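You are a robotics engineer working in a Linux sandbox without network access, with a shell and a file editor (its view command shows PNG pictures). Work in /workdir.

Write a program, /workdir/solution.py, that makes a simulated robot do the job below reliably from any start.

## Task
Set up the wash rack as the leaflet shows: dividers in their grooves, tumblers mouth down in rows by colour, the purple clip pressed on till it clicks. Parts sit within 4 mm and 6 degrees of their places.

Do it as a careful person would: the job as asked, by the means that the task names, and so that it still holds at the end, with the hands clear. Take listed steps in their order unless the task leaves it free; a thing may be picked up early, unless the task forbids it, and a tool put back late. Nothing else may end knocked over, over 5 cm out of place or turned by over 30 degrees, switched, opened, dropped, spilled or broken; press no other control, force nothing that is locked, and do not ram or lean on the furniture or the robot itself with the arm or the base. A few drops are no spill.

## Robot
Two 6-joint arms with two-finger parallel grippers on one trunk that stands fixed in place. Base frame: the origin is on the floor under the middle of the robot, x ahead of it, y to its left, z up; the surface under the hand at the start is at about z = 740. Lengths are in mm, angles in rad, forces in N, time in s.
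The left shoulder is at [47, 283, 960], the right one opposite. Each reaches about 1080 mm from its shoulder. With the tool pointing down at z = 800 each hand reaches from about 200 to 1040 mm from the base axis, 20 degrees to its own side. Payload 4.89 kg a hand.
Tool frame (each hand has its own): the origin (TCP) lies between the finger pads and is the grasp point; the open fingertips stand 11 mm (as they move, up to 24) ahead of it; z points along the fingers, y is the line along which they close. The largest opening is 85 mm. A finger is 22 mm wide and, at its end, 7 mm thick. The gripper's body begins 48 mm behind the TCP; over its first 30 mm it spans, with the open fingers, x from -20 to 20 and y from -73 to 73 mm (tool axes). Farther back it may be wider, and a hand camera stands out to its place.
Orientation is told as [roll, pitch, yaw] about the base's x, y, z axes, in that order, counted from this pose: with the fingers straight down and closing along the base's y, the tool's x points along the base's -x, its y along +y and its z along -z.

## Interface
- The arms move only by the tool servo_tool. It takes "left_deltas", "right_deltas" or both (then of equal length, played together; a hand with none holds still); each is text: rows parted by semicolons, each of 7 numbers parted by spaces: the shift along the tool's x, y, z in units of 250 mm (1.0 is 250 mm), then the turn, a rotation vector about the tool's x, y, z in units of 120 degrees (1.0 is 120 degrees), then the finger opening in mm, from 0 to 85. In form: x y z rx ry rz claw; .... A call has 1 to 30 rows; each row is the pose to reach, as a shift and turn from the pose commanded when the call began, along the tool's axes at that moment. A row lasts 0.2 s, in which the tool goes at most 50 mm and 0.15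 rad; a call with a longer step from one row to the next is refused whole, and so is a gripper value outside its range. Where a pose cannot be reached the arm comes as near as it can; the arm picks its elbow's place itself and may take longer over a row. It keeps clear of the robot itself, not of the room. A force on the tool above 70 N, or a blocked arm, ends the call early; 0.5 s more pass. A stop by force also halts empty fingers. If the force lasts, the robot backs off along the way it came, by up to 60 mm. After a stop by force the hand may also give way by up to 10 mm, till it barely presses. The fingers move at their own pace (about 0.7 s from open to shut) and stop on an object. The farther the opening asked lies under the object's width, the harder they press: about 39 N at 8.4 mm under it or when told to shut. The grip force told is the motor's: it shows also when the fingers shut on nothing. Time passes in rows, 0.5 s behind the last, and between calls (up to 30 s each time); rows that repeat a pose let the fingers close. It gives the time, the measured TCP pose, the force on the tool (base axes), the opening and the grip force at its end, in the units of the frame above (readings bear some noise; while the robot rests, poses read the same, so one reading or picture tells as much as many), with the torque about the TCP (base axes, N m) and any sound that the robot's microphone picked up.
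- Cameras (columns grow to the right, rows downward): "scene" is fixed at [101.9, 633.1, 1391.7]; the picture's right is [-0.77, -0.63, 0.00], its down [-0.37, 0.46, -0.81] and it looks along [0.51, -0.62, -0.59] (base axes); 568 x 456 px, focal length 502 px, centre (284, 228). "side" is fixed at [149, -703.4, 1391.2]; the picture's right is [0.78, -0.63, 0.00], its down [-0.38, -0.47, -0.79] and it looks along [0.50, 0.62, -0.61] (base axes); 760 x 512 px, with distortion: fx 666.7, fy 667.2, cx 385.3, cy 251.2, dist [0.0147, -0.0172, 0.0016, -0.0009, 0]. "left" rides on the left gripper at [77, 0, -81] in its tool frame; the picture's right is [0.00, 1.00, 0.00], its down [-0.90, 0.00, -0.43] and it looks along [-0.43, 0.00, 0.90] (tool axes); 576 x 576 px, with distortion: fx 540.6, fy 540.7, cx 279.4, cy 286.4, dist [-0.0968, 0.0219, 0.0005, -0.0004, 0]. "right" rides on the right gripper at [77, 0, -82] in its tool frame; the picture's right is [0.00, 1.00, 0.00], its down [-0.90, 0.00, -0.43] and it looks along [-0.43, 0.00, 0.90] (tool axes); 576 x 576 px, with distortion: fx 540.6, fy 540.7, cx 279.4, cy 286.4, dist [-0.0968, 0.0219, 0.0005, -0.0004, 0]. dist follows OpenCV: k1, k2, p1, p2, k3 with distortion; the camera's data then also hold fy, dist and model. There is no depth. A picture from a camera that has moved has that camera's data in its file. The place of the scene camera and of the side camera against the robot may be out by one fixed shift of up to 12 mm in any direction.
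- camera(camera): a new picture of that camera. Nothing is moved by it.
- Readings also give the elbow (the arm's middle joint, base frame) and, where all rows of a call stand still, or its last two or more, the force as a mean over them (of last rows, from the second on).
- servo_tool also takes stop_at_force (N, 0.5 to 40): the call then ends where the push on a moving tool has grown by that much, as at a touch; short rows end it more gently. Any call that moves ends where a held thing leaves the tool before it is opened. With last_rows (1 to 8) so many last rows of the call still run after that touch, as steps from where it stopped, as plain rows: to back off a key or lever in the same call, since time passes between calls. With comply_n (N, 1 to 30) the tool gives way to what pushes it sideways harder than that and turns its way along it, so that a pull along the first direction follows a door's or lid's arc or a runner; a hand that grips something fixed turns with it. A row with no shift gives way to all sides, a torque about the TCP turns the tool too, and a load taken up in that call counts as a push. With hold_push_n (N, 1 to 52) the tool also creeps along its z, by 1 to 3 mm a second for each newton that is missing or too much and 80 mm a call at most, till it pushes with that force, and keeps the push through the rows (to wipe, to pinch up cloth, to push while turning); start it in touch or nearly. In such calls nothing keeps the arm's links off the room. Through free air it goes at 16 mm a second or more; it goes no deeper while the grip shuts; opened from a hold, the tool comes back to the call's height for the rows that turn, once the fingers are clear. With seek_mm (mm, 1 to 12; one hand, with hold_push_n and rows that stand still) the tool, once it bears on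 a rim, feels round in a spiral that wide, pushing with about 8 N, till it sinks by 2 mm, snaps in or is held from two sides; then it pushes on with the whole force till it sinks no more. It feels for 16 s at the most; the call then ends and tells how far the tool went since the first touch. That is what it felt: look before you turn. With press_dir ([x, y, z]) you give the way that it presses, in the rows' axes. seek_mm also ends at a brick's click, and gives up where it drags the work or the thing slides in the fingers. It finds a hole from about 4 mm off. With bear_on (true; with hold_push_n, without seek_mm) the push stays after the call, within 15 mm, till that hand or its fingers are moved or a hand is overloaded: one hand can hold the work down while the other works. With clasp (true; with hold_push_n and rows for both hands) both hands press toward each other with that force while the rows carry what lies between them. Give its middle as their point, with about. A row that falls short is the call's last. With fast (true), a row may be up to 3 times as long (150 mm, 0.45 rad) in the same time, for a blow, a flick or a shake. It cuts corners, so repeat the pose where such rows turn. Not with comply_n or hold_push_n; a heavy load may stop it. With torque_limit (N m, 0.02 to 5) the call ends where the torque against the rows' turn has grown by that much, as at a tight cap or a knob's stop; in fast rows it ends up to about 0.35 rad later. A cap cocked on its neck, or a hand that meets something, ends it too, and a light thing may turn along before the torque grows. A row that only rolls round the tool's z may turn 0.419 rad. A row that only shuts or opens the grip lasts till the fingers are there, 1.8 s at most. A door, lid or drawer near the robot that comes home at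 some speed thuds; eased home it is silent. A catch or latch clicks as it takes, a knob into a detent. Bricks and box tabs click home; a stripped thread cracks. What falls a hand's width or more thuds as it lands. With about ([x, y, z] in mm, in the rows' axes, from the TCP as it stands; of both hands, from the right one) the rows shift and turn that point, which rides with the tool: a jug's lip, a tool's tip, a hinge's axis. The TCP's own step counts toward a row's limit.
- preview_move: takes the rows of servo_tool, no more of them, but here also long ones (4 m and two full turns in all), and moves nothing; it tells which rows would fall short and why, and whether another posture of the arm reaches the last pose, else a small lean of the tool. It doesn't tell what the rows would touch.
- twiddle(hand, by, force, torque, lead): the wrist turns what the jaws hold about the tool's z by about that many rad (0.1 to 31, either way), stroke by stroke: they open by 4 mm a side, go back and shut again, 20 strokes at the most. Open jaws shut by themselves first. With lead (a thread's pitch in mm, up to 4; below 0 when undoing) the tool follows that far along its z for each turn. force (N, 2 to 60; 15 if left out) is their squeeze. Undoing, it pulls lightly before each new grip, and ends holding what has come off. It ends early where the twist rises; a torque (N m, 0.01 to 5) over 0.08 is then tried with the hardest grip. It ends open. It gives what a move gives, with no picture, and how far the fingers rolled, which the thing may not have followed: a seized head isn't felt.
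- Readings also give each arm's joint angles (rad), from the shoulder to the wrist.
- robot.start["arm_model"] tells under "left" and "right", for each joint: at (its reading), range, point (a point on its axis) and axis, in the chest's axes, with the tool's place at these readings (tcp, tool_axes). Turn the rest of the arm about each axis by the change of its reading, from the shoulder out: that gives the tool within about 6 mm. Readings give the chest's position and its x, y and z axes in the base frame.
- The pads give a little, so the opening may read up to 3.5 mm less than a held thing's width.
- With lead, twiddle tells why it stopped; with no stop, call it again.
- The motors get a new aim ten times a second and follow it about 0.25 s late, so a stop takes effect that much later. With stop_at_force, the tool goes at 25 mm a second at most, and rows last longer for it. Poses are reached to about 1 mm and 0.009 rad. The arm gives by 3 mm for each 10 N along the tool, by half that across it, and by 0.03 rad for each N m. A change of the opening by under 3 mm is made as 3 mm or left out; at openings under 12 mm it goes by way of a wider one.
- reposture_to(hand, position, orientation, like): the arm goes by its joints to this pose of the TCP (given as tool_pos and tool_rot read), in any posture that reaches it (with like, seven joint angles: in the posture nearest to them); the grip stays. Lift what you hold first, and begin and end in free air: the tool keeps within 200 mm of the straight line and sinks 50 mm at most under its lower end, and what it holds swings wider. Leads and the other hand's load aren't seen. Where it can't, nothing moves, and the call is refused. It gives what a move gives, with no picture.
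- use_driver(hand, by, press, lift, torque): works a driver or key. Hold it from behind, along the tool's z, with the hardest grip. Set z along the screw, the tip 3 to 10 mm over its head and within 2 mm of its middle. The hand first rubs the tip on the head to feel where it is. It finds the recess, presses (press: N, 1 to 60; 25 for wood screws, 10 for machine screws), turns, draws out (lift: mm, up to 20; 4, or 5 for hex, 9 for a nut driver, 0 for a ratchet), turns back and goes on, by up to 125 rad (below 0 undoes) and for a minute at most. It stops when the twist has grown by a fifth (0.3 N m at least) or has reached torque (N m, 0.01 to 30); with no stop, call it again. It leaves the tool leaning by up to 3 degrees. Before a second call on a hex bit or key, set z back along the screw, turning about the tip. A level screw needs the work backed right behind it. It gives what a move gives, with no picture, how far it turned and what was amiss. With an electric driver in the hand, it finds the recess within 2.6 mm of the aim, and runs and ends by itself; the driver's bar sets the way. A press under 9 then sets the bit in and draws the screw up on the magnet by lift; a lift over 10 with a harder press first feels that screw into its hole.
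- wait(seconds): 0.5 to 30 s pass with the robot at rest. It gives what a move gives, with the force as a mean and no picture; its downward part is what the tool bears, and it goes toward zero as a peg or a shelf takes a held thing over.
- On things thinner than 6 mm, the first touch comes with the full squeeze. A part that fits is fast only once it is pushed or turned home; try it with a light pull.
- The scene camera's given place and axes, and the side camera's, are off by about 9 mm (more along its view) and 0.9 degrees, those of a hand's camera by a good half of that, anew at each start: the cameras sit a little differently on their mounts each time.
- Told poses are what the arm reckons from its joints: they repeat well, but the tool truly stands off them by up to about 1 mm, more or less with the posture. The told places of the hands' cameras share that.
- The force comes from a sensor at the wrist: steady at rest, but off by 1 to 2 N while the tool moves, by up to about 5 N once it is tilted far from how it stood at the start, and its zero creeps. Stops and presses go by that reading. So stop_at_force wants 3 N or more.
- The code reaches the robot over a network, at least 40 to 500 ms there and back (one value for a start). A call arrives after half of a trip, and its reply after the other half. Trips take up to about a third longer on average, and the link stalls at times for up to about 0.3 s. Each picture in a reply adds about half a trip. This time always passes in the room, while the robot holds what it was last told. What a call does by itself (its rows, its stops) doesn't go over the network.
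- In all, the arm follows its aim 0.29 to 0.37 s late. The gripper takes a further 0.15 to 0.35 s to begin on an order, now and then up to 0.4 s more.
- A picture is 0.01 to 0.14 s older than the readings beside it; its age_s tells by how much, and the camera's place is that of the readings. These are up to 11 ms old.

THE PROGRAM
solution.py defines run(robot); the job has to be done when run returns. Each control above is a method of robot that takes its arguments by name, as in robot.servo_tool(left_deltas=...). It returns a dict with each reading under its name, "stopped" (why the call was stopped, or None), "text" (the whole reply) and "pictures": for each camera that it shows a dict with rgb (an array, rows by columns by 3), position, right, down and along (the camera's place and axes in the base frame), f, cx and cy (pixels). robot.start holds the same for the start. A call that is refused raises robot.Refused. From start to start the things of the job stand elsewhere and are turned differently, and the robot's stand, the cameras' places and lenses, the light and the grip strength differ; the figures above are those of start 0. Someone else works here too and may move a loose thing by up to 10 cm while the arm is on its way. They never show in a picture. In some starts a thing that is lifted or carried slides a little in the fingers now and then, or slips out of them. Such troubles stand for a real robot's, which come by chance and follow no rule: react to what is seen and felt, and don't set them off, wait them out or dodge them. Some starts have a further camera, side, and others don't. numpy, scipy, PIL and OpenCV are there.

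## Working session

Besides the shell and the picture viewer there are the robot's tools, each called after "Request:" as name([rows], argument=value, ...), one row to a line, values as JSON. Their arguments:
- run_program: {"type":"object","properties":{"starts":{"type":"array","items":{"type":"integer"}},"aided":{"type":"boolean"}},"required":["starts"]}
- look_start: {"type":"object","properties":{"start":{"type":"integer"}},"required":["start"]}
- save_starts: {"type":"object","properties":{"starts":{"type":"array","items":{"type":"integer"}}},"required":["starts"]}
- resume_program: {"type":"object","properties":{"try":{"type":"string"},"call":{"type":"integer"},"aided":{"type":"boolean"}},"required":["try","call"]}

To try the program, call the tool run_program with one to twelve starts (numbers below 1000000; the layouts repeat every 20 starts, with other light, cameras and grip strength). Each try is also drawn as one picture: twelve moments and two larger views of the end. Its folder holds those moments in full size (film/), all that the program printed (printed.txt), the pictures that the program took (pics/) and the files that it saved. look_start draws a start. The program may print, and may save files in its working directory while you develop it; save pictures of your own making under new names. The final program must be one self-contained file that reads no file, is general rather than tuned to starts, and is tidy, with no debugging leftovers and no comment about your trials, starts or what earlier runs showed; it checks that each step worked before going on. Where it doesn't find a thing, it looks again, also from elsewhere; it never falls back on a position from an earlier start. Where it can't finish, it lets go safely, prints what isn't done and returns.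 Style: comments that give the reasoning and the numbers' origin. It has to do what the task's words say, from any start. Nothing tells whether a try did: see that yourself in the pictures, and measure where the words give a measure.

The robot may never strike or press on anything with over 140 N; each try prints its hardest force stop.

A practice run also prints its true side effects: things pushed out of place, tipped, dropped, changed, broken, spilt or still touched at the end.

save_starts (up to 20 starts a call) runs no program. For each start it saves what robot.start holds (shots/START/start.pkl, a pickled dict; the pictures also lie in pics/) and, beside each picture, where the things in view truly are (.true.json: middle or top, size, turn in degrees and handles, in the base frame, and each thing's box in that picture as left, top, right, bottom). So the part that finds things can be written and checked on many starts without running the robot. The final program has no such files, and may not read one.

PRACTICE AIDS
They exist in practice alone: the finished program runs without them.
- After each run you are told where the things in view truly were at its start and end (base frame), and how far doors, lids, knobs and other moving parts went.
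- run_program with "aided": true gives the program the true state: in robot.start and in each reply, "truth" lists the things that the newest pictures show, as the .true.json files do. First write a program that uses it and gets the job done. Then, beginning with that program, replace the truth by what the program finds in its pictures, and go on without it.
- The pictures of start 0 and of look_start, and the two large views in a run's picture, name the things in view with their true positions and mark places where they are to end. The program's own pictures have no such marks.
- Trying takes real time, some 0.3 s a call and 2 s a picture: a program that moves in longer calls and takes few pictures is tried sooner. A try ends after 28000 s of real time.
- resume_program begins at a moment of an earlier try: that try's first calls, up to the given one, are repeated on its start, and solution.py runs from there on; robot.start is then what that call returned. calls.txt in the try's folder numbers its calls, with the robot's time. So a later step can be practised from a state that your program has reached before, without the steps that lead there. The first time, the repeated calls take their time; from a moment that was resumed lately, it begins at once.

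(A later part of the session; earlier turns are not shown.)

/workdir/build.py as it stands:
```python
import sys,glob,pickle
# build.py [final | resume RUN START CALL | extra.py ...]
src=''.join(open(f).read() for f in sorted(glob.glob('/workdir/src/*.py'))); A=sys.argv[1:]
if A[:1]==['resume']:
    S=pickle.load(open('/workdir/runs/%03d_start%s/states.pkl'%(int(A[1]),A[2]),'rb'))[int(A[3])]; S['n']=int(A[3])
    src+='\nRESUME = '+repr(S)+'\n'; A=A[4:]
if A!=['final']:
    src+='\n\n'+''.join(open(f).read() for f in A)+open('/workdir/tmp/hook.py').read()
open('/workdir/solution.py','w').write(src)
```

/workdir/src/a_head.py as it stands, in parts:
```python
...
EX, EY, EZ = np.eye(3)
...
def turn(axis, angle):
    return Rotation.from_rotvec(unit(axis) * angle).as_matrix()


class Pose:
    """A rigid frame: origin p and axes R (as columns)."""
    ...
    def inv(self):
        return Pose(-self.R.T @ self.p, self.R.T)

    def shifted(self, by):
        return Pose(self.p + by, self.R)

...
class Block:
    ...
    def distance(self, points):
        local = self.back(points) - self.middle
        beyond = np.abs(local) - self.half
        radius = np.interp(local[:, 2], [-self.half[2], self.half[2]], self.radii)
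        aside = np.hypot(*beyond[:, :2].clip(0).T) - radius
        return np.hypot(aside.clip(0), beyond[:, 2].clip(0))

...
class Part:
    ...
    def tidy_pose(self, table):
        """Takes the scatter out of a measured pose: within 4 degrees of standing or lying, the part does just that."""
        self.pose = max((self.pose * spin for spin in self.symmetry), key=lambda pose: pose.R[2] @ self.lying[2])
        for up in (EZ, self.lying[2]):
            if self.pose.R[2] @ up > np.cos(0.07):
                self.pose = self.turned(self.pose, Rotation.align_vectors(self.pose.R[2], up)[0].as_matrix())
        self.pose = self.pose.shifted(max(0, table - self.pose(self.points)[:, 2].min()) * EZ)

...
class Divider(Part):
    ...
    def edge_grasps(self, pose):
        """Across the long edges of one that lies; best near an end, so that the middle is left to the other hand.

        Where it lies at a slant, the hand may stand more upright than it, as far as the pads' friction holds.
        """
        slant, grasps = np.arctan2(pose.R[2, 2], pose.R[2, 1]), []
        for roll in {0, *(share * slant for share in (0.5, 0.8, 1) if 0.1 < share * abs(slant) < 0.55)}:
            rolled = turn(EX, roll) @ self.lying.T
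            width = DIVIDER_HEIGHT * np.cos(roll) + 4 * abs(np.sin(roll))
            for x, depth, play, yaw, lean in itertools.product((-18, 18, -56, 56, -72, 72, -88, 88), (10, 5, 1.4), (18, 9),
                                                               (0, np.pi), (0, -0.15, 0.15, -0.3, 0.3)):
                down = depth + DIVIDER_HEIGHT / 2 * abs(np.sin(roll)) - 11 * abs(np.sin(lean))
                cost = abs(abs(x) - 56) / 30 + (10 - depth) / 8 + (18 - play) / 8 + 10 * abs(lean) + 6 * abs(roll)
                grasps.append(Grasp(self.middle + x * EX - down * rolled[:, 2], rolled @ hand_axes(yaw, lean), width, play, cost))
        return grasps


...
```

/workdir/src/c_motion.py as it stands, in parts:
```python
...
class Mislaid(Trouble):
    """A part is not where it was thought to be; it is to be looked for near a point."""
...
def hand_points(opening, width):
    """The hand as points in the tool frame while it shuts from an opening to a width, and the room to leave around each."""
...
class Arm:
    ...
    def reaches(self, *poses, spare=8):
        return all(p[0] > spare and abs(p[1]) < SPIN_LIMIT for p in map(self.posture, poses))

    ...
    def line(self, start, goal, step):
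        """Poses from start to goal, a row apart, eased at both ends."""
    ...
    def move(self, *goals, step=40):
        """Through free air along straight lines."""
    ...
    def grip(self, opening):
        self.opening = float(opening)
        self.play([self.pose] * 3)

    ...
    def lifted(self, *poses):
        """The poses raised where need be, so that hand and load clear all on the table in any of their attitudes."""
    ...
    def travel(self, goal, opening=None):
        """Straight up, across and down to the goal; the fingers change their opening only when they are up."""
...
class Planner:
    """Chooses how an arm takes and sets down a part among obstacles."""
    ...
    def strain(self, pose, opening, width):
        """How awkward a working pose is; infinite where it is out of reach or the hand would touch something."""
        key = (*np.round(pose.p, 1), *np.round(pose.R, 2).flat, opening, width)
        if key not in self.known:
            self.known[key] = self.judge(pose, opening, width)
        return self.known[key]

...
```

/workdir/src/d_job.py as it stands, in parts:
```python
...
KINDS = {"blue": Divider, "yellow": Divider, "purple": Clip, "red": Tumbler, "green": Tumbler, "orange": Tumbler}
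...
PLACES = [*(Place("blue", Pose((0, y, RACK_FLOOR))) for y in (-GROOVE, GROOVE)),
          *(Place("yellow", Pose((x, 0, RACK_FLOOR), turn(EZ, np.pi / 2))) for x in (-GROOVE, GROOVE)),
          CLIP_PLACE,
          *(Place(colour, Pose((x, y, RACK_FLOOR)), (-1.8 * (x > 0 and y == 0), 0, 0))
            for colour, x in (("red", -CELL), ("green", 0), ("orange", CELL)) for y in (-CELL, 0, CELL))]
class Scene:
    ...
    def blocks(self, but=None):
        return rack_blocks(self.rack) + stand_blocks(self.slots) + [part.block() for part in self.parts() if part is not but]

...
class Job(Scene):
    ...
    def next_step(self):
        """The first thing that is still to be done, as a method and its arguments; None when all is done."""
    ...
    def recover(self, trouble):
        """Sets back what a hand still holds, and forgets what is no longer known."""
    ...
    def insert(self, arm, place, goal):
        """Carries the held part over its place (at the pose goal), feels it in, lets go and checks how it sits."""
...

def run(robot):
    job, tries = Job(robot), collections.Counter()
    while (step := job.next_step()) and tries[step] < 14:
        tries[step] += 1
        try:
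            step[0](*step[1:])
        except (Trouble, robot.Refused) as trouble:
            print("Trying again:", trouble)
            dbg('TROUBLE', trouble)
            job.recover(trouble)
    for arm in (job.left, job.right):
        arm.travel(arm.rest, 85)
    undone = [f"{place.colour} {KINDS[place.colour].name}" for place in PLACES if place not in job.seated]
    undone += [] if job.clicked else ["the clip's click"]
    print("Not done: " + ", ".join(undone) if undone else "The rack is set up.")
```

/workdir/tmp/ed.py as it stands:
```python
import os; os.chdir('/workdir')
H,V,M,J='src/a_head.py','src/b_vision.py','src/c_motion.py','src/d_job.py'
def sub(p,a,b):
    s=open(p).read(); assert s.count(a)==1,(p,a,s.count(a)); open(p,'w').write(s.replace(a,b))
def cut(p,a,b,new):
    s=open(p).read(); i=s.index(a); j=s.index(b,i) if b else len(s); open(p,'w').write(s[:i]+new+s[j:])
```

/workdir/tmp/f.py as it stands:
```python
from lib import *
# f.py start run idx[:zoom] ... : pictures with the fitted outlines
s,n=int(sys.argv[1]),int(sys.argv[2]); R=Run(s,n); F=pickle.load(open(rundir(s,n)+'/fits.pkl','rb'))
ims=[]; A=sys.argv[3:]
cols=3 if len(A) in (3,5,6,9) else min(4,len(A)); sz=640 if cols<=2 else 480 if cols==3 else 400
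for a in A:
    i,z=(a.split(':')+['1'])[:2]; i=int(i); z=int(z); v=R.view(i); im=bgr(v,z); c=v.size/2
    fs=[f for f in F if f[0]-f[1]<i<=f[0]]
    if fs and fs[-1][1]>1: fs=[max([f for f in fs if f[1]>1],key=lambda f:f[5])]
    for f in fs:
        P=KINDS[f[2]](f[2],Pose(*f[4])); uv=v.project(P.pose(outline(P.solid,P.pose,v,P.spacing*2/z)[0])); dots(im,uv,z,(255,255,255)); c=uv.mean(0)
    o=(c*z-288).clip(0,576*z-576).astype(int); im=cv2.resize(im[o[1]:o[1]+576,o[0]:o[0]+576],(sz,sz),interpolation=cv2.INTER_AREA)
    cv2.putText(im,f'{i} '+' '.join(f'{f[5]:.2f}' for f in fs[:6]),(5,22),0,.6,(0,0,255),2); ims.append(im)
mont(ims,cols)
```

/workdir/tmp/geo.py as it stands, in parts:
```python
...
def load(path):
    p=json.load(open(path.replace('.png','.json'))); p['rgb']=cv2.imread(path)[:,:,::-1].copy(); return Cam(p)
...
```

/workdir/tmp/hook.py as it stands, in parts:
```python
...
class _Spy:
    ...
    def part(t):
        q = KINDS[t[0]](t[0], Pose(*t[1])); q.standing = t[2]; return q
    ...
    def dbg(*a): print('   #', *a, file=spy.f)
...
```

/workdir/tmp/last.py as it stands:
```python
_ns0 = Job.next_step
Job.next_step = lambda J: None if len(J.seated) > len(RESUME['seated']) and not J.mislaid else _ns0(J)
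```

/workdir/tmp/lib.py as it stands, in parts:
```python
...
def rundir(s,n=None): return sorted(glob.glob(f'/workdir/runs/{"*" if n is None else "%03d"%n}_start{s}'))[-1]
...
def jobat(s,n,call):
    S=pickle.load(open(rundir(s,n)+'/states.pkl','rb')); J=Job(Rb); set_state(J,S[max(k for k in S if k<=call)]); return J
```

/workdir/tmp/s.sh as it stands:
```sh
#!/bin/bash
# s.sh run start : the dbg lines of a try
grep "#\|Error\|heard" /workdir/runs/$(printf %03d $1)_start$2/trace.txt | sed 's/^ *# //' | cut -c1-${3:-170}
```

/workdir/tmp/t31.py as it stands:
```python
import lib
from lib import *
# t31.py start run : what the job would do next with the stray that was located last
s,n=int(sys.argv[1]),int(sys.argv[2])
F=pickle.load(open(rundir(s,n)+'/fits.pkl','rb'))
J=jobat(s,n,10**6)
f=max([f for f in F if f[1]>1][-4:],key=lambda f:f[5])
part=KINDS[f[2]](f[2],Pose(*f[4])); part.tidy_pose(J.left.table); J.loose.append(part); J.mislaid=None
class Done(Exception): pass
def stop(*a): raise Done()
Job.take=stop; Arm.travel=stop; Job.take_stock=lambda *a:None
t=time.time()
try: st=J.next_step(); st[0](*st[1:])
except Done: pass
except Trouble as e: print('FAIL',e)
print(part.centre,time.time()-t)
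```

```bash
cd /workdir/tmp; python - <<'EOF'
from lib import *
F=pickle.load(open(rundir(2,18)+'/fits.pkl','rb')); J=jobat(2,18,10**6)
f=max([f for f in F if f[1]>1][-4:],key=lambda f:f[5]); part=KINDS[f[2]](f[2],Pose(*f[4])); part.tidy_pose(J.left.table)
B=J.blocks(part); out=[]
for g in part.edge_grasps(part.pose):
    P=part.pose*g.pose; pts,pads=hand_points(g.opening,g.width); pts=P(pts)
    if not J.left.reaches(P): continue
    d=[(b.distance(pts)-pads).min() for b in B]; t=(pts[:,2]-pads).min()-J.left.table
    out.append((round(min(min(d)-1,t),2),round(t,1),round(min(d),1),int(np.argmin(d)),g.pose.p.round().tolist(),P.R[:,2].round(2).tolist(),round(g.opening-g.width)))
out.sort(key=lambda o:(-o[0],-o[1]-o[2]))
for o in out[:14]: print(o)
print(J.slots[0].inv()(part.pose([[101,0,0],[56,0,0],[-101,0,0]])),[q.p for q in J.slots])
EOF
```

```text
(np.float64(-0.88), np.float64(-0.8), np.float64(0.1), 10, [69.0, 10.0, 22.0], [0.13, 0.12, -0.98], 18)
(np.float64(-0.88), np.float64(-0.8), np.float64(0.1), 10, [69.0, 10.0, 22.0], [0.13, 0.12, -0.98], 18)
(np.float64(-0.89), np.float64(-0.8), np.float64(0.1), 10, [62.0, 11.0, 22.0], [-0.31, 0.05, -0.95], 18)
(np.float64(-0.89), np.float64(-0.8), np.float64(0.1), 10, [62.0, 11.0, 22.0], [-0.31, 0.05, -0.95], 18)
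(np.float64(-0.9), np.float64(-0.8), np.float64(0.1), 10, [59.0, 10.0, 22.0], [-0.16, 0.07, -0.98], 18)
(np.float64(-0.9), np.float64(-0.8), np.float64(0.1), 10, [59.0, 10.0, 22.0], [-0.16, 0.07, -0.98], 18)
(np.float64(-0.92), np.float64(-0.9), np.float64(0.1), 10, [72.0, 8.0, 22.0], [-0.02, 0.1, -1.0], 18)
(np.float64(-0.92), np.float64(-0.9), np.float64(0.1), 10, [75.0, 10.0, 22.0], [-0.16, 0.07, -0.98], 18)
(np.float64(-0.92), np.float64(-0.9), np.float64(0.1), 10, [78.0, 11.0, 22.0], [-0.31, 0.05, -0.95], 18)
(np.float64(-0.92), np.float64(-0.9), np.float64(0.1), 10, [72.0, 8.0, 22.0], [-0.02, 0.1, -1.0], 18)
(np.float64(-0.92), np.float64(-0.9), np.float64(0.1), 10, [75.0, 10.0, 22.0], [-0.16, 0.07, -0.98], 18)
(np.float64(-0.92), np.float64(-0.9), np.float64(0.1), 10, [78.0, 11.0, 22.0], [-0.31, 0.05, -0.95], 18)
(np.float64(-1.0), np.float64(0.9), np.float64(0.0), 10, [24.0, 8.0, 21.0], [-0.29, -0.04, -0.95], 9)
(np.float64(-1.0), np.float64(0.9), np.float64(0.0), 10, [24.0, 8.0, 21.0], [-0.29, -0.04, -0.95], 9)
[[  70.9  -170.54   20.6 ]
 [  26.22 -165.18   20.69]
 [-129.66 -146.46   20.98]] [array([685.52, 287.07, 745.6 ]), array([712.27, 191.48, 745.6 ]), array([724.33, 143.03, 745.6 ]), array([699.27, 239.51, 745.6 ])]
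```

```bash
cd /workdir && python - <<'EOF'
import sys; sys.path.insert(0,'/workdir/tmp')
from ed import *
sub(H,"(10, 5, 1.4), (18, 9)","(10, 5, 1.5, 0), (18, 9)")
sub(H,"(10 - depth) / 8 + (18 - play) / 8 + 10","6 / (1 + depth) + (18 - play) / 8 + 10")
EOF
cd tmp; python t31.py 2 18; python t31.py 2 19; cd ..; python build.py resume 18 2 79 tmp/last.py
```

```text
   # hand over left 22.175109732311892 [68.9  11.06 21.32] 58.454204026990354 1.9556147354203646 [ 0.    0.   46.16]
[702.88 103.91 753.93] 0.632312536239624
   # hand over left 19.90263218257434 [68.9  10.75 21.29] 67.23167753644573 1.9556147354203646 [ 0.    0.   46.16]
[701.51 107.05 753.99] 0.6268253326416016
```

Request:
resume_program(try="018_start2", call=79)

```text
start 2: the program ran to its end; ended at 263 s after 29 calls; force stops 0; side effects: none; picture: runs/020_start2/film.png
truly, at the start (base frame, mm): 
truly, at the end (base frame, mm): 
Not done: yellow divider, purple clip, red tumbler, red tumbler, red tumbler, green tumbler, green tumbler, green tumbler, orange tumbler, orange tumbler, orange tumbler, the clip's click
```

```bash
cd /workdir && head -50 runs/020_start2/trace.txt | cut -c1-200
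```

```text
   # cal left [ 3.07  1.18 -1.    9.61  5.09 -8.24] [653.43 -55.47 739.1 ]
   # cal right [ 1.04  4.37  8.42 -0.68  2.56  4.48] [653.43 -55.47 739.1 ]
   = STATE 79
80 194.6 servo l [584.1, 122.6, 1064.1] [-0.005, -0.003, -0.293] F [0.5, 0.0, 0.4] gap 85.1 0.0  
81 PIC 0 left
   # hunt yellow [695.   88.9 739.1] [array([642., -36., 769.])]
82 199.3 servo l [643.4, 94.9, 999.6] [-0.005, -0.199, -1.581] F [0.3, 0.3, 0.8] gap 85.1 0.1  
83 PIC 1 left
84 203.8 servo l [527.0, 24.5, 999.8] [0.007, -0.201, -0.485] F [-0.1, 0.3, -0.4] gap 85.1 0.0  
85 PIC 2 left
86 208.3 servo l [534.9, -111.9, 1000.5] [-0.003, -0.197, 0.616] F [0.4, 0.6, 0.2] gap 85.1 0.1  
87 PIC 3 left
   # locate (array([619.68, -45.73, 806.04]), array([-0.22, -0.  ,  0.98]), array([-0.19, -0.96, -0.22])) 0.87151841868823
88 213.4 servo l [569.6, 248.6, 1091.2] [0.0, 0.002, -0.072] F [0.1, -0.1, 0.3] gap 85.1 0.0  
89 PIC 4 left
   # stock [('yellow', [699.0, 240.0], 0.97)] 0
   # plan yellow 0.9 left [ 0.04  0.21 -0.98] [ 0.  0. -1.] [ 0.    0.   46.16] 28
90 219.4 servo l [617.7, -53.7, 981.7] [-0.002, 0.262, -1.768] F [-0.1, -0.2, -0.4] gap 28.3 0.1  
91 PIC 5 left
   # aim [-0.24  0.28  0.01] 0.94
92 222.9 servo l [619.6, -50.4, 866.7] [0.004, 0.218, -1.765] F [0.9, 0.0, 0.2] gap 28.3 0.1  
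93 224.7 servo l [618.8, -49.8, 865.5] [-0.005, 0.22, -1.766] F [0.2, -0.3, 0.4] gap 28.3 0.1  
94 227.6 servo l [618.5, -49.7, 825.7] [0.003, 0.218, -1.765] F [0.1, 0.5, -0.1] gap 28.3 0.0 {'stop_at_force': 5} 
95 229.8 servo l [618.4, -49.7, 825.8] [0.003, 0.218, -1.765] F [0.2, 0.3, 0.0] gap 3.9 29.9  
96 233.2 servo l [618.9, -49.6, 911.4] [0.003, 0.218, -1.765] F [0.7, 0.4, -0.2] gap 3.9 30.4  
97 235.5 servo l [619.0, -48.4, 891.9] [-0.002, -0.002, -1.77] F [0.1, 0.5, 0.3] gap 3.9 30.1  
98 PIC 6 left
   # rack 0 [0.03 0.38 0.  ] -11.56 0.85
99 239.2 servo l [619.1, -47.9, 858.5] [-0.002, -0.002, -1.77] F [-0.1, 0.3, 0.6] gap 3.9 30.0 {'stop_at_force': 5} 
100 240.8 servo l [619.5, -47.9, 859.4] [-0.002, -0.002, -1.77] F [0.0, -0.1, 0.6] gap 3.9 30.3  
101 245.2 servo l [619.1, -48.0, 790.9] [0.005, -0.001, -1.777] F [0.0, -0.1, 4.5] gap 3.9 30.7 {'stop_at_force': 6} 
   # seat (0, 0, 0) [-0.15  0.04 -0.13]
102 248.2 servo l [619.1, -48.0, 791.0] [0.005, -0.001, -1.777] F [0.7, -0.1, 0.8] gap 16.1 0.0  
103 250.6 servo l [619.0, -47.9, 833.8] [0.005, -0.001, -1.777] F [-0.3, 0.5, 0.1] gap 16.1 0.1  
104 252.2 servo l [618.8, -47.8, 869.1] [0.005, -0.001, -1.777] F [0.0, 0.1, 0.4] gap 16.1 0.0  
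105 255.9 servo l [596.5, -25.2, 985.8] [0.0, -0.002, -0.499] F [0.5, -0.3, 0.2] gap 85.1 0.0  
106 PIC 7 left
   # rack 130 [-0.26 -0.5   0.  ] -11.54 0.86
   # placed yellow [ 0.62 -0.46 -0.87] 0.9
   #   earlier blue [-0.61 -0.81  0.48] 0.91
   #   earlier blue [-0.45 -0.66  0.17] 0.89
   = STATE 106
107 261.2 servo l [449.6, 499.6, 1102.8] [0.001, 0.002, 0.002] F [0.3, -0.3, 0.7] gap 85.1 0.0  
108 262.9 servo r [450.4, -499.9, 1099.9] [-0.002, 0.002, 0.001] F [0.2, 0.9, 0.5] gap 85.1 0.1  
```

```bash
cd /workdir && cat > tmp/inj3.py <<'EOF'
# practice only: lets each divider go once, in one of several ways
_insert = Job.insert
_DONE = set()
def _insert_or_drop(J, arm, place, goal):
    n = len(J.seated); part = arm.part
    rng = np.random.default_rng(int(abs(arm.fix[0] * 1e5)) + n)
    if isinstance(part, Divider) and n not in _DONE:
        _DONE.add(n); src = arm.source
        ys = src.inv()([q.p for q in J.slots])[:, 1]
        outer = 1 if ys.max() < 20 else -1 if ys.min() > -20 else 0
        mode = rng.choice(list(OUTER if outer else INNER))
        a, b = arm.lifted(arm.pose, goal * arm.held.inv())
        if mode == 'R': path = arm.line(a, b, 10); T = path[int(rng.uniform(.05, 1) * (len(path) - 1))]
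        if mode == 'E': T = src * Pose((rng.normal() * 8, outer * rng.uniform(5, 9), 19), turn(EX, -outer * .4) @ turn(EZ, rng.normal() * .05)) * arm.held.inv()
        if mode == 'F': T = src * Pose((rng.normal() * 8, outer * rng.uniform(22, 35), 25), turn(EX, -outer * .35) @ turn(EZ, rng.normal() * .1)) * arm.held.inv()
        if mode == 'L': T = src * Pose((rng.normal() * 8, rng.choice([-1, 1]) * 22, 30), turn(EX, rng.normal() * .15)) * arm.held.inv()
        if not Planner(arm, J.blocks()).strain(T, 20, 4) < np.inf or min(bl.distance((T * arm.held)(part.probe)).min() for bl in J.blocks()) < 1:
            mode = 'R'; path = arm.line(a, b, 10); T = path[int(rng.uniform(.05, 1) * (len(path) - 1))]
        dbg('INJECT', part.colour, mode)
        arm.travel(T); arm.part = None; arm.grip(40 if mode in 'EF' else 25); arm.move(arm.pose.shifted(-40 * arm.pose.R[:, 2]))
        raise Mislaid(part, T.p, 'was dropped for practice ' + mode)
    return _insert(J, arm, place, goal)
Job.insert = _insert_or_drop
_ns = Job.next_step
Job.next_step = lambda J: None if len(J.seated) >= 4 and not J.mislaid else _ns(J)
EOF
cat > tmp/m.py <<'EOF'
OUTER, INNER = 'EEF', 'RRRL'
EOF
python - <<'EOF'
import sys; sys.path.insert(0,'/workdir/tmp')
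from ed import *
cut(J,"def run(robot):",None,'''def run(robot):
    job, tries, troubles = Job(robot), collections.Counter(), collections.Counter()
    # A step may take several rounds, as when fallen parts are stood up first; the same trouble five times ends the work.
    while (step := job.next_step()) and tries[step] < 25 and max(troubles.values(), default=0) < 5:
        tries[step] += 1
        try:
            step[0](*step[1:])
        except (Trouble, robot.Refused) as trouble:
            print("Trouble:", trouble)
            dbg('TROUBLE', trouble)
            troubles[step, str(trouble)] += 1
            job.recover(trouble)
    for arm in (job.left, job.right):
        try:
            arm.travel(arm.rest, 85)
        except (Trouble, robot.Refused) as trouble:
            print("Trouble:", trouble)
    undone = [f"{place.colour} {KINDS[place.colour].name}" for place in PLACES if place not in job.seated]
    undone += [] if job.clicked else ["the clip's click"]
    print("Not done: " + ", ".join(undone) if undone else "The rack is set up.")
''')
EOF
python build.py tmp/inj3.py tmp/m.py
```

```text
(no output)
```

Request:
run_program(starts=[2,3,5,6,7,8,10,11,12,13,14,15])

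```text
start 2: the program ran to its end; ended at 3494 s after 2068 calls; force stops 0; side effects: tr lower0 is still touched; picture: runs/021_start2/film.png
truly, at the start (base frame, mm): 
truly, at the end (base frame, mm): 
Trouble: the blue divider was dropped for practice E
Trouble: the blue divider does not go in
      ~~~~~~~~~~~~^^
    got = json.load(f)
    return loads(fp.read(),
        cls=cls, object_hook=object_hook,
        parse_float=parse_float, parse_int=parse_int,
        parse_constant=parse_constant, object_pairs_hook=object_pairs_hook, **kw)
    return _default_decoder.decode(s)
           ~~~~~~~~~~~~~~~~~~~~~~~^^^
    obj, end = self.raw_decode(s, idx=_w(s, 0).end())
               ~~~~~~~~~~~~~~~^^^^^^^^^^^^^^^^^^^^^^^
RecursionError: maximum recursion depth exceeded

start 3: the program ran to its end; ended at 526 s after 257 calls; force stops 0; side effects: none; picture: runs/021_start3/film.png
truly, at the start (base frame, mm): 
truly, at the end (base frame, mm): 
Trouble: the blue divider was dropped for practice E
Trouble: the blue divider is not where it was
Trouble: the blue divider slipped out of the hand
Trouble: the yellow divider was dropped for practice R
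Trouble: the yellow divider was dropped for practice R
Not done: purple clip, red tumbler, red tumbler, red tumbler, green tumbler, green tumbler, green tumbler, orange tumbler, orange tumbler, orange tumbler, the clip's click

start 5: the program ran to its end; ended at 348 s after 189 calls; force stops 0; side effects: none; picture: runs/021_start5/film.png
truly, at the start (base frame, mm): 
truly, at the end (base frame, mm): 
Trouble: the blue divider was dropped for practice E
Trouble: the blue divider was dropped for practice R
Trouble: the blue divider could not be reached round
Trouble: the blue divider could not be reached round
Trouble: the blue divider could not be reached round
Trouble: the blue divider could not be reached round
Trouble: the blue divider could not be reached round
Not done: blue divider, yellow divider, yellow divider, purple clip, red tumbler, red tumbler, red tumbler, green tumbler, green tumbler, green tumbler, orange tumbler, orange tumbler, orange tumbler, the clip's click

start 6: the program ran to its end; ended at 900 s after 428 calls; force stops 0; side effects: none; picture: runs/021_start6/film.png
truly, at the start (base frame, mm): 
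truly, at the end (base frame, mm): 
Trouble: the blue divider was dropped for practice F
Not done: blue divider, blue divider, yellow divider, yellow divider, purple clip, red tumbler, red tumbler, red tumbler, green tumbler, green tumbler, green tumbler, orange tumbler, orange tumbler, orange tumbler, the clip's click

start 7: the program ran to its end; ended at 2665 s after 2262 calls; force stops 0; side effects: tr upper1 is still touched; picture: runs/021_start7/film.png
truly, at the start (base frame, mm): 
truly, at the end (base frame, mm): 
Trouble: the blue divider was dropped for practice F
Trouble: the blue divider was dropped for practice R
Trouble: the yellow divider was dropped for practice E
Trouble: the yellow divider is not where it was
Trouble: the yellow divider is not where it was
Trouble: the yellow divider slipped out of the hand
Trouble: the yellow divider does not go in
      ~~~~~~~~~~~~^^
    got = json.load(f)
    return loads(fp.read(),
        cls=cls, object_hook=object_hook,
        parse_float=parse_float, parse_int=parse_int,
        parse_constant=parse_constant, object_pairs_hook=object_pairs_hook, **kw)
    return _default_decoder.decode(s)
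           ~~~~~~~~~~~~~~~~~~~~~~~^^^
    obj, end = self.raw_decode(s, idx=_w(s, 0).end())
               ~~~~~~~~~~~~~~~^^^^^^^^^^^^^^^^^^^^^^^
RecursionError: maximum recursion depth exceeded

start 8: the program ran to its end; ended at 515 s after 227 calls; force stops 0; side effects: none; picture: runs/021_start8/film.png
truly, at the start (base frame, mm): 
truly, at the end (base frame, mm): 
Trouble: the blue divider was dropped for practice E
Trouble: the blue divider was dropped for practice R
Trouble: the yellow divider was dropped for practice L
Trouble: the yellow divider was dropped for practice E
Not done: purple clip, red tumbler, red tumbler, red tumbler, green tumbler, green tumbler, green tumbler, orange tumbler, orange tumbler, orange tumbler, the clip's click

start 10: the program ran to its end; ended at 3060 s after 2080 calls; force stops 0; side effects: tr lower0 is still touched; picture: runs/021_start10/film.png
truly, at the start (base frame, mm): 
truly, at the end (base frame, mm): 
Trouble: the blue divider was dropped for practice E
Trouble: the blue divider does not go in
      ~~~~~~~~~~~~^^
    got = json.load(f)
    return loads(fp.read(),
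        cls=cls, object_hook=object_hook,
        parse_float=parse_float, parse_int=parse_int,
        parse_constant=parse_constant, object_pairs_hook=object_pairs_hook, **kw)
    return _default_decoder.decode(s)
           ~~~~~~~~~~~~~~~~~~~~~~~^^^
    obj, end = self.raw_decode(s, idx=_w(s, 0).end())
               ~~~~~~~~~~~~~~~^^^^^^^^^^^^^^^^^^^^^^^
RecursionError: maximum recursion depth exceeded

start 11: the program ran to its end; ended at 454 s after 227 calls; force stops 0; side effects: none; picture: runs/021_start11/film.png
truly, at the start (base frame, mm): 
truly, at the end (base frame, mm): 
Trouble: the blue divider was dropped for practice E
Trouble: the blue divider was dropped for practice R
Trouble: the yellow divider was dropped for practice R
Trouble: the yellow divider was dropped for practice E
Not done: purple clip, red tumbler, red tumbler, red tumbler, green tumbler, green tumbler, green tumbler, orange tumbler, orange tumbler, orange tumbler, the clip's click

start 12: the program ran to its end; ended at 602 s after 251 calls; force stops 0; side effects: none; picture: runs/021_start12/film.png
truly, at the start (base frame, mm): 
truly, at the end (base frame, mm): 
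Trouble: the blue divider was dropped for practice E
Trouble: the blue divider slipped out of the hand
Trouble: the blue divider was dropped for practice R
Trouble: the yellow divider was dropped for practice R
Trouble: the yellow divider was dropped for practice E
Not done: purple clip, red tumbler, red tumbler, red tumbler, green tumbler, green tumbler, green tumbler, orange tumbler, orange tumbler, orange tumbler, the clip's click

start 13: the program ran to its end; ended at 411 s after 218 calls; force stops 0; side effects: none; picture: runs/021_start13/film.png
truly, at the start (base frame, mm): 
truly, at the end (base frame, mm): 
Trouble: the blue divider was dropped for practice F
Trouble: the blue divider was dropped for practice R
Trouble: the yellow divider was dropped for practice R
Trouble: the yellow divider was dropped for practice R
Not done: purple clip, red tumbler, red tumbler, red tumbler, green tumbler, green tumbler, green tumbler, orange tumbler, orange tumbler, orange tumbler, the clip's click

start 14: the program ran to its end; ended at 536 s after 275 calls; force stops 0; side effects: none; picture: runs/021_start14/film.png
truly, at the start (base frame, mm): 
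truly, at the end (base frame, mm): 
Trouble: the blue divider was dropped for practice F
Trouble: the blue divider slipped out of the hand
Trouble: the blue divider was dropped for practice R
Trouble: the yellow divider was dropped for practice F
Trouble: the yellow divider was dropped for practice R
Trouble: the yellow divider slipped out of the hand
Not done: purple clip, red tumbler, red tumbler, red tumbler, green tumbler, green tumbler, green tumbler, orange tumbler, orange tumbler, orange tumbler, the clip's click

start 15: the program ran to its end; ended at 993 s after 431 calls; force stops 0; side effects: none; picture: runs/021_start15/film.png
truly, at the start (base frame, mm): 
truly, at the end (base frame, mm): 
Trouble: the blue divider was dropped for practice E
Trouble: the blue divider does not go in
Trouble: the blue divider was dropped for practice L
Trouble: the yellow divider was dropped for practice E
Trouble: the yellow divider could not be reached round
Trouble: the yellow divider slipped out of the hand
Trouble: the yellow divider was not between the fingers
Trouble: the yellow divider was dropped for practice R
Trouble: the yellow divider was not between the fingers
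Not done: purple clip, red tumbler, red tumbler, red tumbler, green tumbler, green tumbler, green tumbler, orange tumbler, orange tumbler, orange tumbler, the clip's click
```

```bash
cd /workdir; for s in 2 10 7; do echo == $s; grep -m1 -B34 -A5 "does not go in" runs/021_start$s/trace.txt | grep -v "stop_at_force\|F \[.*gap.*  $" | cut -c1-170; grep -m1 -A4 "does not go in" runs/021_start$s/trace.txt | cut -c1-330;  tmp/s.sh 21 $s | grep -B4 -m20 "seat" | tail -14; done
```

```text
== 2
74 PIC 22 right
   # rack 0 [-0.38  0.56  0.  ] -11.55 0.85
   # seat (0, 0, 0) [-0.29  0.29 55.73]
   # seat (2.5, 0, 0) [ 2.94  0.44 20.93]
   # seat (-2.5, 0, 0) [-0.59  0.23 20.43]
   # seat (5, 0, 0) [ 5.43  0.74 21.13]
   # seat (-5, 0, 0) [-4.22  0.51 24.83]
   # TROUBLE the blue divider does not go in
100 240.0 servo r [664.7, 257.7, 891.7] [0.01, 0.003, 0.244] F [0.2, 0.2, 0.4] gap 3.9 30.2  ['right hand out of reach, approached as far as the arm can: row 16 (row 16: 
101 241.6 servo r [666.2, 265.1, 862.3] [0.005, -0.003, 0.253] F [0.3, 0.6, 0.4] gap 3.9 29.9  ['right hand out of reach, approached as far as the arm can: row 2 (row 2: 
102 243.4 servo r [664.4, 263.8, 884.6] [0.007, -0.009, 0.253] F [0.3, 0.6, -0.2] gap 3.9 29.6  ['right hand out of reach, approached as far as the arm can: row 3 (row 3:
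103 245.2 servo r [665.4, 269.1, 861.5] [0.009, -0.009, 0.262] F [0.4, 0.8, 0.2] gap 3.9 29.9  ['right hand out of reach, approached as far as the arm can: row 2 (row 2: 
104 246.8 servo r [664.6, 267.5, 877.3] [0.014, -0.012, 0.262] F [0.6, 0.4, -0.1] gap 3.9 30.5  ['right hand out of reach, approached as far as the arm can: row 2 (row 2:
   # TROUBLE the blue divider does not go in
100 240.0 servo r [664.7, 257.7, 891.7] [0.01, 0.003, 0.244] F [0.2, 0.2, 0.4] gap 3.9 30.2  ['right hand out of reach, approached as far as the arm can: row 16 (row 16: joint 3 at its end (1 is at the shoulder); short by 11.0 mm and 0.017 rad)']
101 241.6 servo r [666.2, 265.1, 862.3] [0.005, -0.003, 0.253] F [0.3, 0.6, 0.4] gap 3.9 29.9  ['right hand out of reach, approached as far as the arm can: row 2 (row 2: joint 3 at its end (1 is at the shoulder); short by 9.0 mm and 0.0 rad)']
102 243.4 servo r [664.4, 263.8, 884.6] [0.007, -0.009, 0.253] F [0.3, 0.6, -0.2] gap 3.9 29.6  ['right hand out of reach, approached as far as the arm can: row 3 (row 3: joint 3 at its end (1 is at the shoulder); short by 8.0 mm and 0.0 rad)']
103 245.2 servo r [665.4, 269.1, 861.5] [0.009, -0.009, 0.262] F [0.4, 0.8, 0.2] gap 3.9 29.9  ['right hand out of reach, approached as far as the arm can: row 2 (row 2: joint 3 at its end (1 is at the shoulder); short by 12.0 mm and 0.0 rad)']
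hand over left 11.427336985843475 [56.  20.3 26. ] 70.0 2.402259079826992 [-15.     0.    46.16]
aim [-0.09  0.42 -0.92] 0.92
aim [-2.34  1.35  1.36] 0.78
rack 0 [-0.38  0.56  0.  ] -11.55 0.85
seat (0, 0, 0) [-0.29  0.29 55.73]
seat (2.5, 0, 0) [ 2.94  0.44 20.93]
seat (-2.5, 0, 0) [-0.59  0.23 20.43]
seat (5, 0, 0) [ 5.43  0.74 21.13]
seat (-5, 0, 0) [-4.22  0.51 24.83]
== 10
89 PIC 27 right
   # rack 0 [ 0.56 -0.11  0.  ] -21.38 0.91
   # seat (0, 0, 0) [-0.53  0.84 55.14]
   # seat (2.5, 0, 0) [ 2.55  0.65 50.14]
   # seat (-2.5, 0, 0) [-2.63  0.45 36.74]
   # seat (5, 0, 0) [ 5.    0.43 30.94]
   # seat (-5, 0, 0) [-3.68 -0.72 36.54]
   # TROUBLE the blue divider does not go in
112 264.3 servo r [773.6, 141.1, 891.3] [0.004, -0.002, -0.136] F [0.4, -0.1, 0.3] gap 4.0 21.4  ['right hand out of reach, approached as far as the arm can: row 9 (row 9
113 265.7 servo r [772.2, 147.3, 887.9] [0.005, -0.003, -0.122] F [-0.4, -0.5, 0.6] gap 4.0 21.8  ['right hand out of reach, approached as far as the arm can: row 1 (row 
114 267.2 servo r [771.0, 148.7, 892.7] [0.007, -0.005, -0.122] F [-0.7, 0.2, 0.5] gap 4.0 21.5  ['right hand out of reach, approached as far as the arm can: row 2 (row 2
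115 268.7 servo r [770.0, 154.2, 890.5] [0.014, -0.012, -0.105] F [-0.3, 0.3, 0.2] gap 4.0 21.6  ['right hand out of reach, approached as far as the arm can: row 1 (row 1
116 270.3 servo r [768.6, 155.6, 891.7] [0.012, -0.012, -0.107] F [-0.8, -0.2, -0.2] gap 4.0 21.5  ['right hand out of reach, approached as far as the arm can: row 2 (row
   # TROUBLE the blue divider does not go in
112 264.3 servo r [773.6, 141.1, 891.3] [0.004, -0.002, -0.136] F [0.4, -0.1, 0.3] gap 4.0 21.4  ['right hand out of reach, approached as far as the arm can: row 9 (row 9: joint 3 at its end (1 is at the shoulder); short by 11.0 mm and 0.017 rad)']
113 265.7 servo r [772.2, 147.3, 887.9] [0.005, -0.003, -0.122] F [-0.4, -0.5, 0.6] gap 4.0 21.8  ['right hand out of reach, approached as far as the arm can: row 1 (row 1: joint 3 at its end (1 is at the shoulder); short by 9.0 mm and 0.017 rad)']
114 267.2 servo r [771.0, 148.7, 892.7] [0.007, -0.005, -0.122] F [-0.7, 0.2, 0.5] gap 4.0 21.5  ['right hand out of reach, approached as far as the arm can: row 2 (row 2: joint 3 at its end (1 is at the shoulder); short by 12.0 mm and 0.017 rad)']
115 268.7 servo r [770.0, 154.2, 890.5] [0.014, -0.012, -0.105] F [-0.3, 0.3, 0.2] gap 4.0 21.6  ['right hand out of reach, approached as far as the arm can: row 1 (row 1: joint 3 at its end (1 is at the shoulder); short by 9.0 mm and 0.017 rad)']
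hand over left 6.180401191741499 [88.  18.8 26. ] 70.0 1.8343411483830283 [ 0.    0.   46.16]
aim [ 0.9   0.15 -0.55] 0.98
aim [-2.61  0.37  0.49] 0.86
rack 0 [ 0.56 -0.11  0.  ] -21.38 0.91
seat (0, 0, 0) [-0.53  0.84 55.14]
seat (2.5, 0, 0) [ 2.55  0.65 50.14]
seat (-2.5, 0, 0) [-2.63  0.45 36.74]
seat (5, 0, 0) [ 5.    0.43 30.94]
seat (-5, 0, 0) [-3.68 -0.72 36.54]
== 7
272 PIC 72 right
   # rack 0 [-0.26 -0.21  0.  ] -98.93 0.93
   # seat (0, 0, 0) [ 0.23  0.66 33.8 ]
   # seat (2.5, 0, 0) [-0.62  1.54 34.5 ]
   # seat (-2.5, 0, 0) [ 0.21 -1.16 34.6 ]
   # seat (5, 0, 0) [-0.31  4.73 45.9 ]
   # seat (-5, 0, 0) [-0.57 -3.92 34.8 ]
   # TROUBLE the yellow divider does not go in
294 600.2 servo r [817.3, 156.0, 889.5] [-0.005, -0.251, -0.162] F [-1.1, -0.3, 0.0] gap 4.0 26.2  ['right hand out of reach, approached as far as the arm can: row 6 (row
295 601.2 servo r [817.5, 157.8, 887.8] [-0.002, -0.253, -0.162] F [-0.9, -0.3, 0.3] gap 4.0 26.5  ['right hand out of reach, approached as far as the arm can: row 1 (row
296 602.2 servo r [817.0, 159.1, 888.0] [0.0, -0.255, -0.162] F [-1.2, -0.7, 0.0] gap 4.0 26.0  ['right hand out of reach, approached as far as the arm can: row 1 (row 1:
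297 603.2 servo r [816.6, 161.3, 886.7] [0.004, -0.257, -0.162] F [-1.3, -0.3, 0.3] gap 4.0 26.2  ['right hand out of reach, approached as far as the arm can: row 1 (row 
298 604.4 servo r [816.8, 162.1, 889.2] [0.007, -0.26, -0.162] F [-0.8, -0.1, 0.5] gap 4.0 26.3  ['right hand out of reach, approached as far as the arm can: row 2 (row 2
   # TROUBLE the yellow divider does not go in
294 600.2 servo r [817.3, 156.0, 889.5] [-0.005, -0.251, -0.162] F [-1.1, -0.3, 0.0] gap 4.0 26.2  ['right hand out of reach, approached as far as the arm can: row 6 (row 6: joint 3 at its end (1 is at the shoulder); short by 29.0 mm and 0.0 rad)']
295 601.2 servo r [817.5, 157.8, 887.8] [-0.002, -0.253, -0.162] F [-0.9, -0.3, 0.3] gap 4.0 26.5  ['right hand out of reach, approached as far as the arm can: row 1 (row 1: joint 3 at its end (1 is at the shoulder); short by 12.0 mm and 0.0 rad)']
296 602.2 servo r [817.0, 159.1, 888.0] [0.0, -0.255, -0.162] F [-1.2, -0.7, 0.0] gap 4.0 26.0  ['right hand out of reach, approached as far as the arm can: row 1 (row 1: joint 3 at its end (1 is at the shoulder); short by 11.0 mm and 0.0 rad)']
297 603.2 servo r [816.6, 161.3, 886.7] [0.004, -0.257, -0.162] F [-1.3, -0.3, 0.3] gap 4.0 26.2  ['right hand out of reach, approached as far as the arm can: row 1 (row 1: joint 3 at its end (1 is at the shoulder); short by 11.0 mm and 0.0 rad)']
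aim [ 0.31 -0.32 -0.11] 0.99
aim [-0.77  1.56 -0.4 ] 0.71
rack 0 [-0.  -0.6  0. ] -98.98 0.72
seat (0, 0, 0) [-0.16 -0.4   0.64]
--
hand over left 3.394662778833996 [-88.   10.3  26. ] 70.0 3.6022999521832024 [-5.98  0.   45.41]
aim [ 1.17 -0.45  0.31] 0.86
aim [ 0.81  0.35 -0.81] 0.9
rack 0 [-0.26 -0.21  0.  ] -98.93 0.93
seat (0, 0, 0) [ 0.23  0.66 33.8 ]
seat (2.5, 0, 0) [-0.62  1.54 34.5 ]
seat (-2.5, 0, 0) [ 0.21 -1.16 34.6 ]
seat (5, 0, 0) [-0.31  4.73 45.9 ]
seat (-5, 0, 0) [-0.57 -3.92 34.8 ]
```

```bash
cd /workdir && grep -m1 -B46 "does not go in" runs/021_start2/trace.txt | cut -c1-150; cd tmp; python f.py 2 21 20 21 22 && cp a.png b.png && python f.py 10 21 25 26 27 && python -c "
import cv2,numpy as np; cv2.imwrite('a.png',np.vstack([cv2.imread('b.png'),cv2.imread('a.png')]))"
```

```text
61 148.4 servo l [707.0, -58.9, 972.6] [0.785, 0.008, -3.133] F [0.1, 1.6, 0.7] gap 52.0 33.2  
62 152.2 servo r [637.8, -129.8, 1013.7] [0.785, -0.009, 0.005] F [1.1, 1.0, 0.6] gap 27.6 0.0  
63 PIC 21 right
   # aim [-2.34  1.35  1.36] 0.78
64 154.7 servo r [633.8, -115.5, 1002.1] [0.785, -0.009, 0.003] F [1.1, 0.6, 1.2] gap 27.6 0.0  
65 156.3 servo r [634.3, -114.7, 1001.3] [0.785, -0.009, 0.003] F [1.3, 0.5, 1.3] gap 27.6 0.0  
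66 159.4 servo r [633.5, -86.6, 973.6] [0.789, 0.0, 0.003] F [1.2, 0.9, 0.9] gap 27.6 0.1 {'stop_at_force': 5} 
67 161.8 servo r [633.5, -86.6, 973.5] [0.785, 0.0, 0.004] F [1.2, 0.9, 0.8] gap 3.9 30.4  
68 163.6 servo r [633.5, -86.6, 973.5] [0.785, 0.0, 0.004] F [1.4, 0.7, 1.0] gap 3.9 30.4  
69 165.7 servo l [707.0, -58.9, 972.6] [0.78, 0.007, -3.133] F [-0.1, 1.5, 1.0] gap 63.9 0.1  
70 167.9 servo l [706.8, -27.8, 1004.3] [0.78, 0.007, -3.133] F [0.1, 0.9, 0.9] gap 63.9 0.1  
71 174.7 servo l [456.0, 492.0, 1095.7] [-0.017, -0.002, -0.054] F [-0.5, -0.9, 0.9] gap 63.9 0.0  
72 176.4 servo l [451.3, 501.8, 1097.8] [-0.009, -0.003, -0.003] F [0.0, -0.2, 0.7] gap 63.9 0.0  
73 179.9 servo r [631.9, -86.1, 891.8] [0.005, 0.003, -0.208] F [0.1, 0.4, 0.7] gap 3.9 30.4  
74 PIC 22 right
   # rack 0 [-0.38  0.56  0.  ] -11.55 0.85
75 183.7 servo r [630.9, -85.6, 859.7] [-0.002, 0.005, -0.201] F [-0.3, 0.2, 0.8] gap 3.9 30.1 {'stop_at_force': 5} 
76 185.2 servo r [631.9, -85.9, 859.2] [-0.002, 0.005, -0.201] F [-0.1, 0.5, 0.7] gap 3.9 29.9  
77 186.8 servo r [631.0, -86.3, 860.3] [-0.002, 0.005, -0.201] F [0.2, -0.1, 0.2] gap 3.9 30.2  
78 188.4 servo r [631.1, -85.6, 858.8] [-0.002, 0.005, -0.201] F [0.1, 0.2, 0.3] gap 3.9 30.2  
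79 190.5 servo r [631.0, -85.5, 847.3] [0.0, 0.016, -0.2] F [0.0, 0.5, 0.3] gap 3.9 30.1 {'stop_at_force': 6} ["stopped in row 5 (right hand): the for
   # seat (0, 0, 0) [-0.29  0.29 55.73]
80 192.4 servo r [631.4, -85.8, 859.7] [0.007, 0.005, -0.201] F [0.5, 0.3, 0.1] gap 3.9 29.8  
81 194.0 servo r [633.6, -86.5, 859.5] [-0.003, -0.002, -0.201] F [0.1, 0.6, -0.1] gap 3.9 29.9  
82 195.6 servo r [633.4, -86.5, 860.2] [-0.002, 0.007, -0.201] F [-0.1, 0.3, -0.1] gap 3.9 30.3  
83 197.2 servo r [633.4, -86.6, 859.1] [-0.002, 0.007, -0.201] F [0.1, 0.2, -0.1] gap 3.9 30.3  
84 200.8 servo r [634.1, -86.0, 812.5] [0.0, -0.002, -0.202] F [0.9, 0.4, 1.4] gap 3.9 30.0 {'stop_at_force': 6} ["stopped in row 13 (right hand): the
85 202.7 servo r [634.2, -86.0, 812.5] [0.003, 0.0, -0.203] F [0.6, -0.2, 1.7] gap 3.9 30.3 {'stop_at_force': 16} ["stopped in row 4 (right hand): the
   # seat (2.5, 0, 0) [ 2.94  0.44 20.93]
86 205.1 servo r [633.7, -86.0, 859.3] [0.002, 0.017, -0.203] F [0.3, 0.3, -0.6] gap 3.9 30.2  
87 206.8 servo r [629.0, -85.9, 859.4] [0.0, 0.009, -0.202] F [0.6, 0.1, 0.5] gap 3.9 31.0  
88 210.0 servo r [629.3, -85.5, 823.9] [-0.002, 0.005, -0.202] F [0.7, 0.4, -0.3] gap 3.9 30.1 {'stop_at_force': 6} ["stopped in row 10 (right hand): 
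89 212.3 servo r [630.7, -85.5, 812.0] [0.0, -0.011, -0.202] F [2.8, -0.6, 2.0] gap 3.9 29.9 {'stop_at_force': 16} ["stopped in row 6 (right hand): th
   # seat (-2.5, 0, 0) [-0.59  0.23 20.43]
90 214.8 servo r [627.8, -85.3, 859.4] [-0.002, 0.019, -0.201] F [0.3, 0.4, -0.4] gap 3.9 29.6  
91 216.4 servo r [636.0, -87.0, 859.8] [-0.003, 0.011, -0.201] F [0.6, 0.6, 0.0] gap 3.9 30.8  
92 220.0 servo r [636.7, -86.3, 812.7] [0.005, 0.0, -0.202] F [-0.1, 0.7, 1.8] gap 3.9 30.1 {'stop_at_force': 6} ["stopped in row 13 (right hand): the
93 221.9 servo r [636.7, -86.2, 812.7] [0.005, 0.002, -0.204] F [0.6, 0.3, 1.0] gap 3.9 30.2 {'stop_at_force': 16} ["stopped in row 4 (right hand): th
   # seat (5, 0, 0) [ 5.43  0.74 21.13]
94 224.3 servo r [636.0, -87.0, 858.9] [-0.002, 0.014, -0.204] F [0.1, 0.4, -0.2] gap 3.9 30.6  
95 225.9 servo r [626.5, -85.6, 859.9] [-0.004, 0.005, -0.195] F [0.5, 0.5, 0.7] gap 3.9 30.4  
96 227.7 servo r [626.7, -84.3, 859.7] [-0.004, 0.005, -0.205] F [0.5, 1.0, 0.2] gap 3.9 30.7  
97 230.9 servo r [627.4, -84.3, 824.0] [0.005, 0.009, -0.202] F [0.8, 0.3, 0.1] gap 3.9 30.4 {'stop_at_force': 6} ["stopped in row 11 (right hand): th
98 233.0 servo r [627.2, -84.5, 816.4] [0.004, 0.002, -0.204] F [1.0, 0.6, 0.2] gap 3.9 30.8 {'stop_at_force': 16} ["stopped in row 5 (right hand): th
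   # seat (-5, 0, 0) [-4.22  0.51 24.83]
99 235.4 servo r [625.3, -84.7, 860.8] [-0.004, 0.004, -0.205] F [0.5, 0.6, -0.1] gap 3.9 29.4  
   # TROUBLE the blue divider does not go in
```

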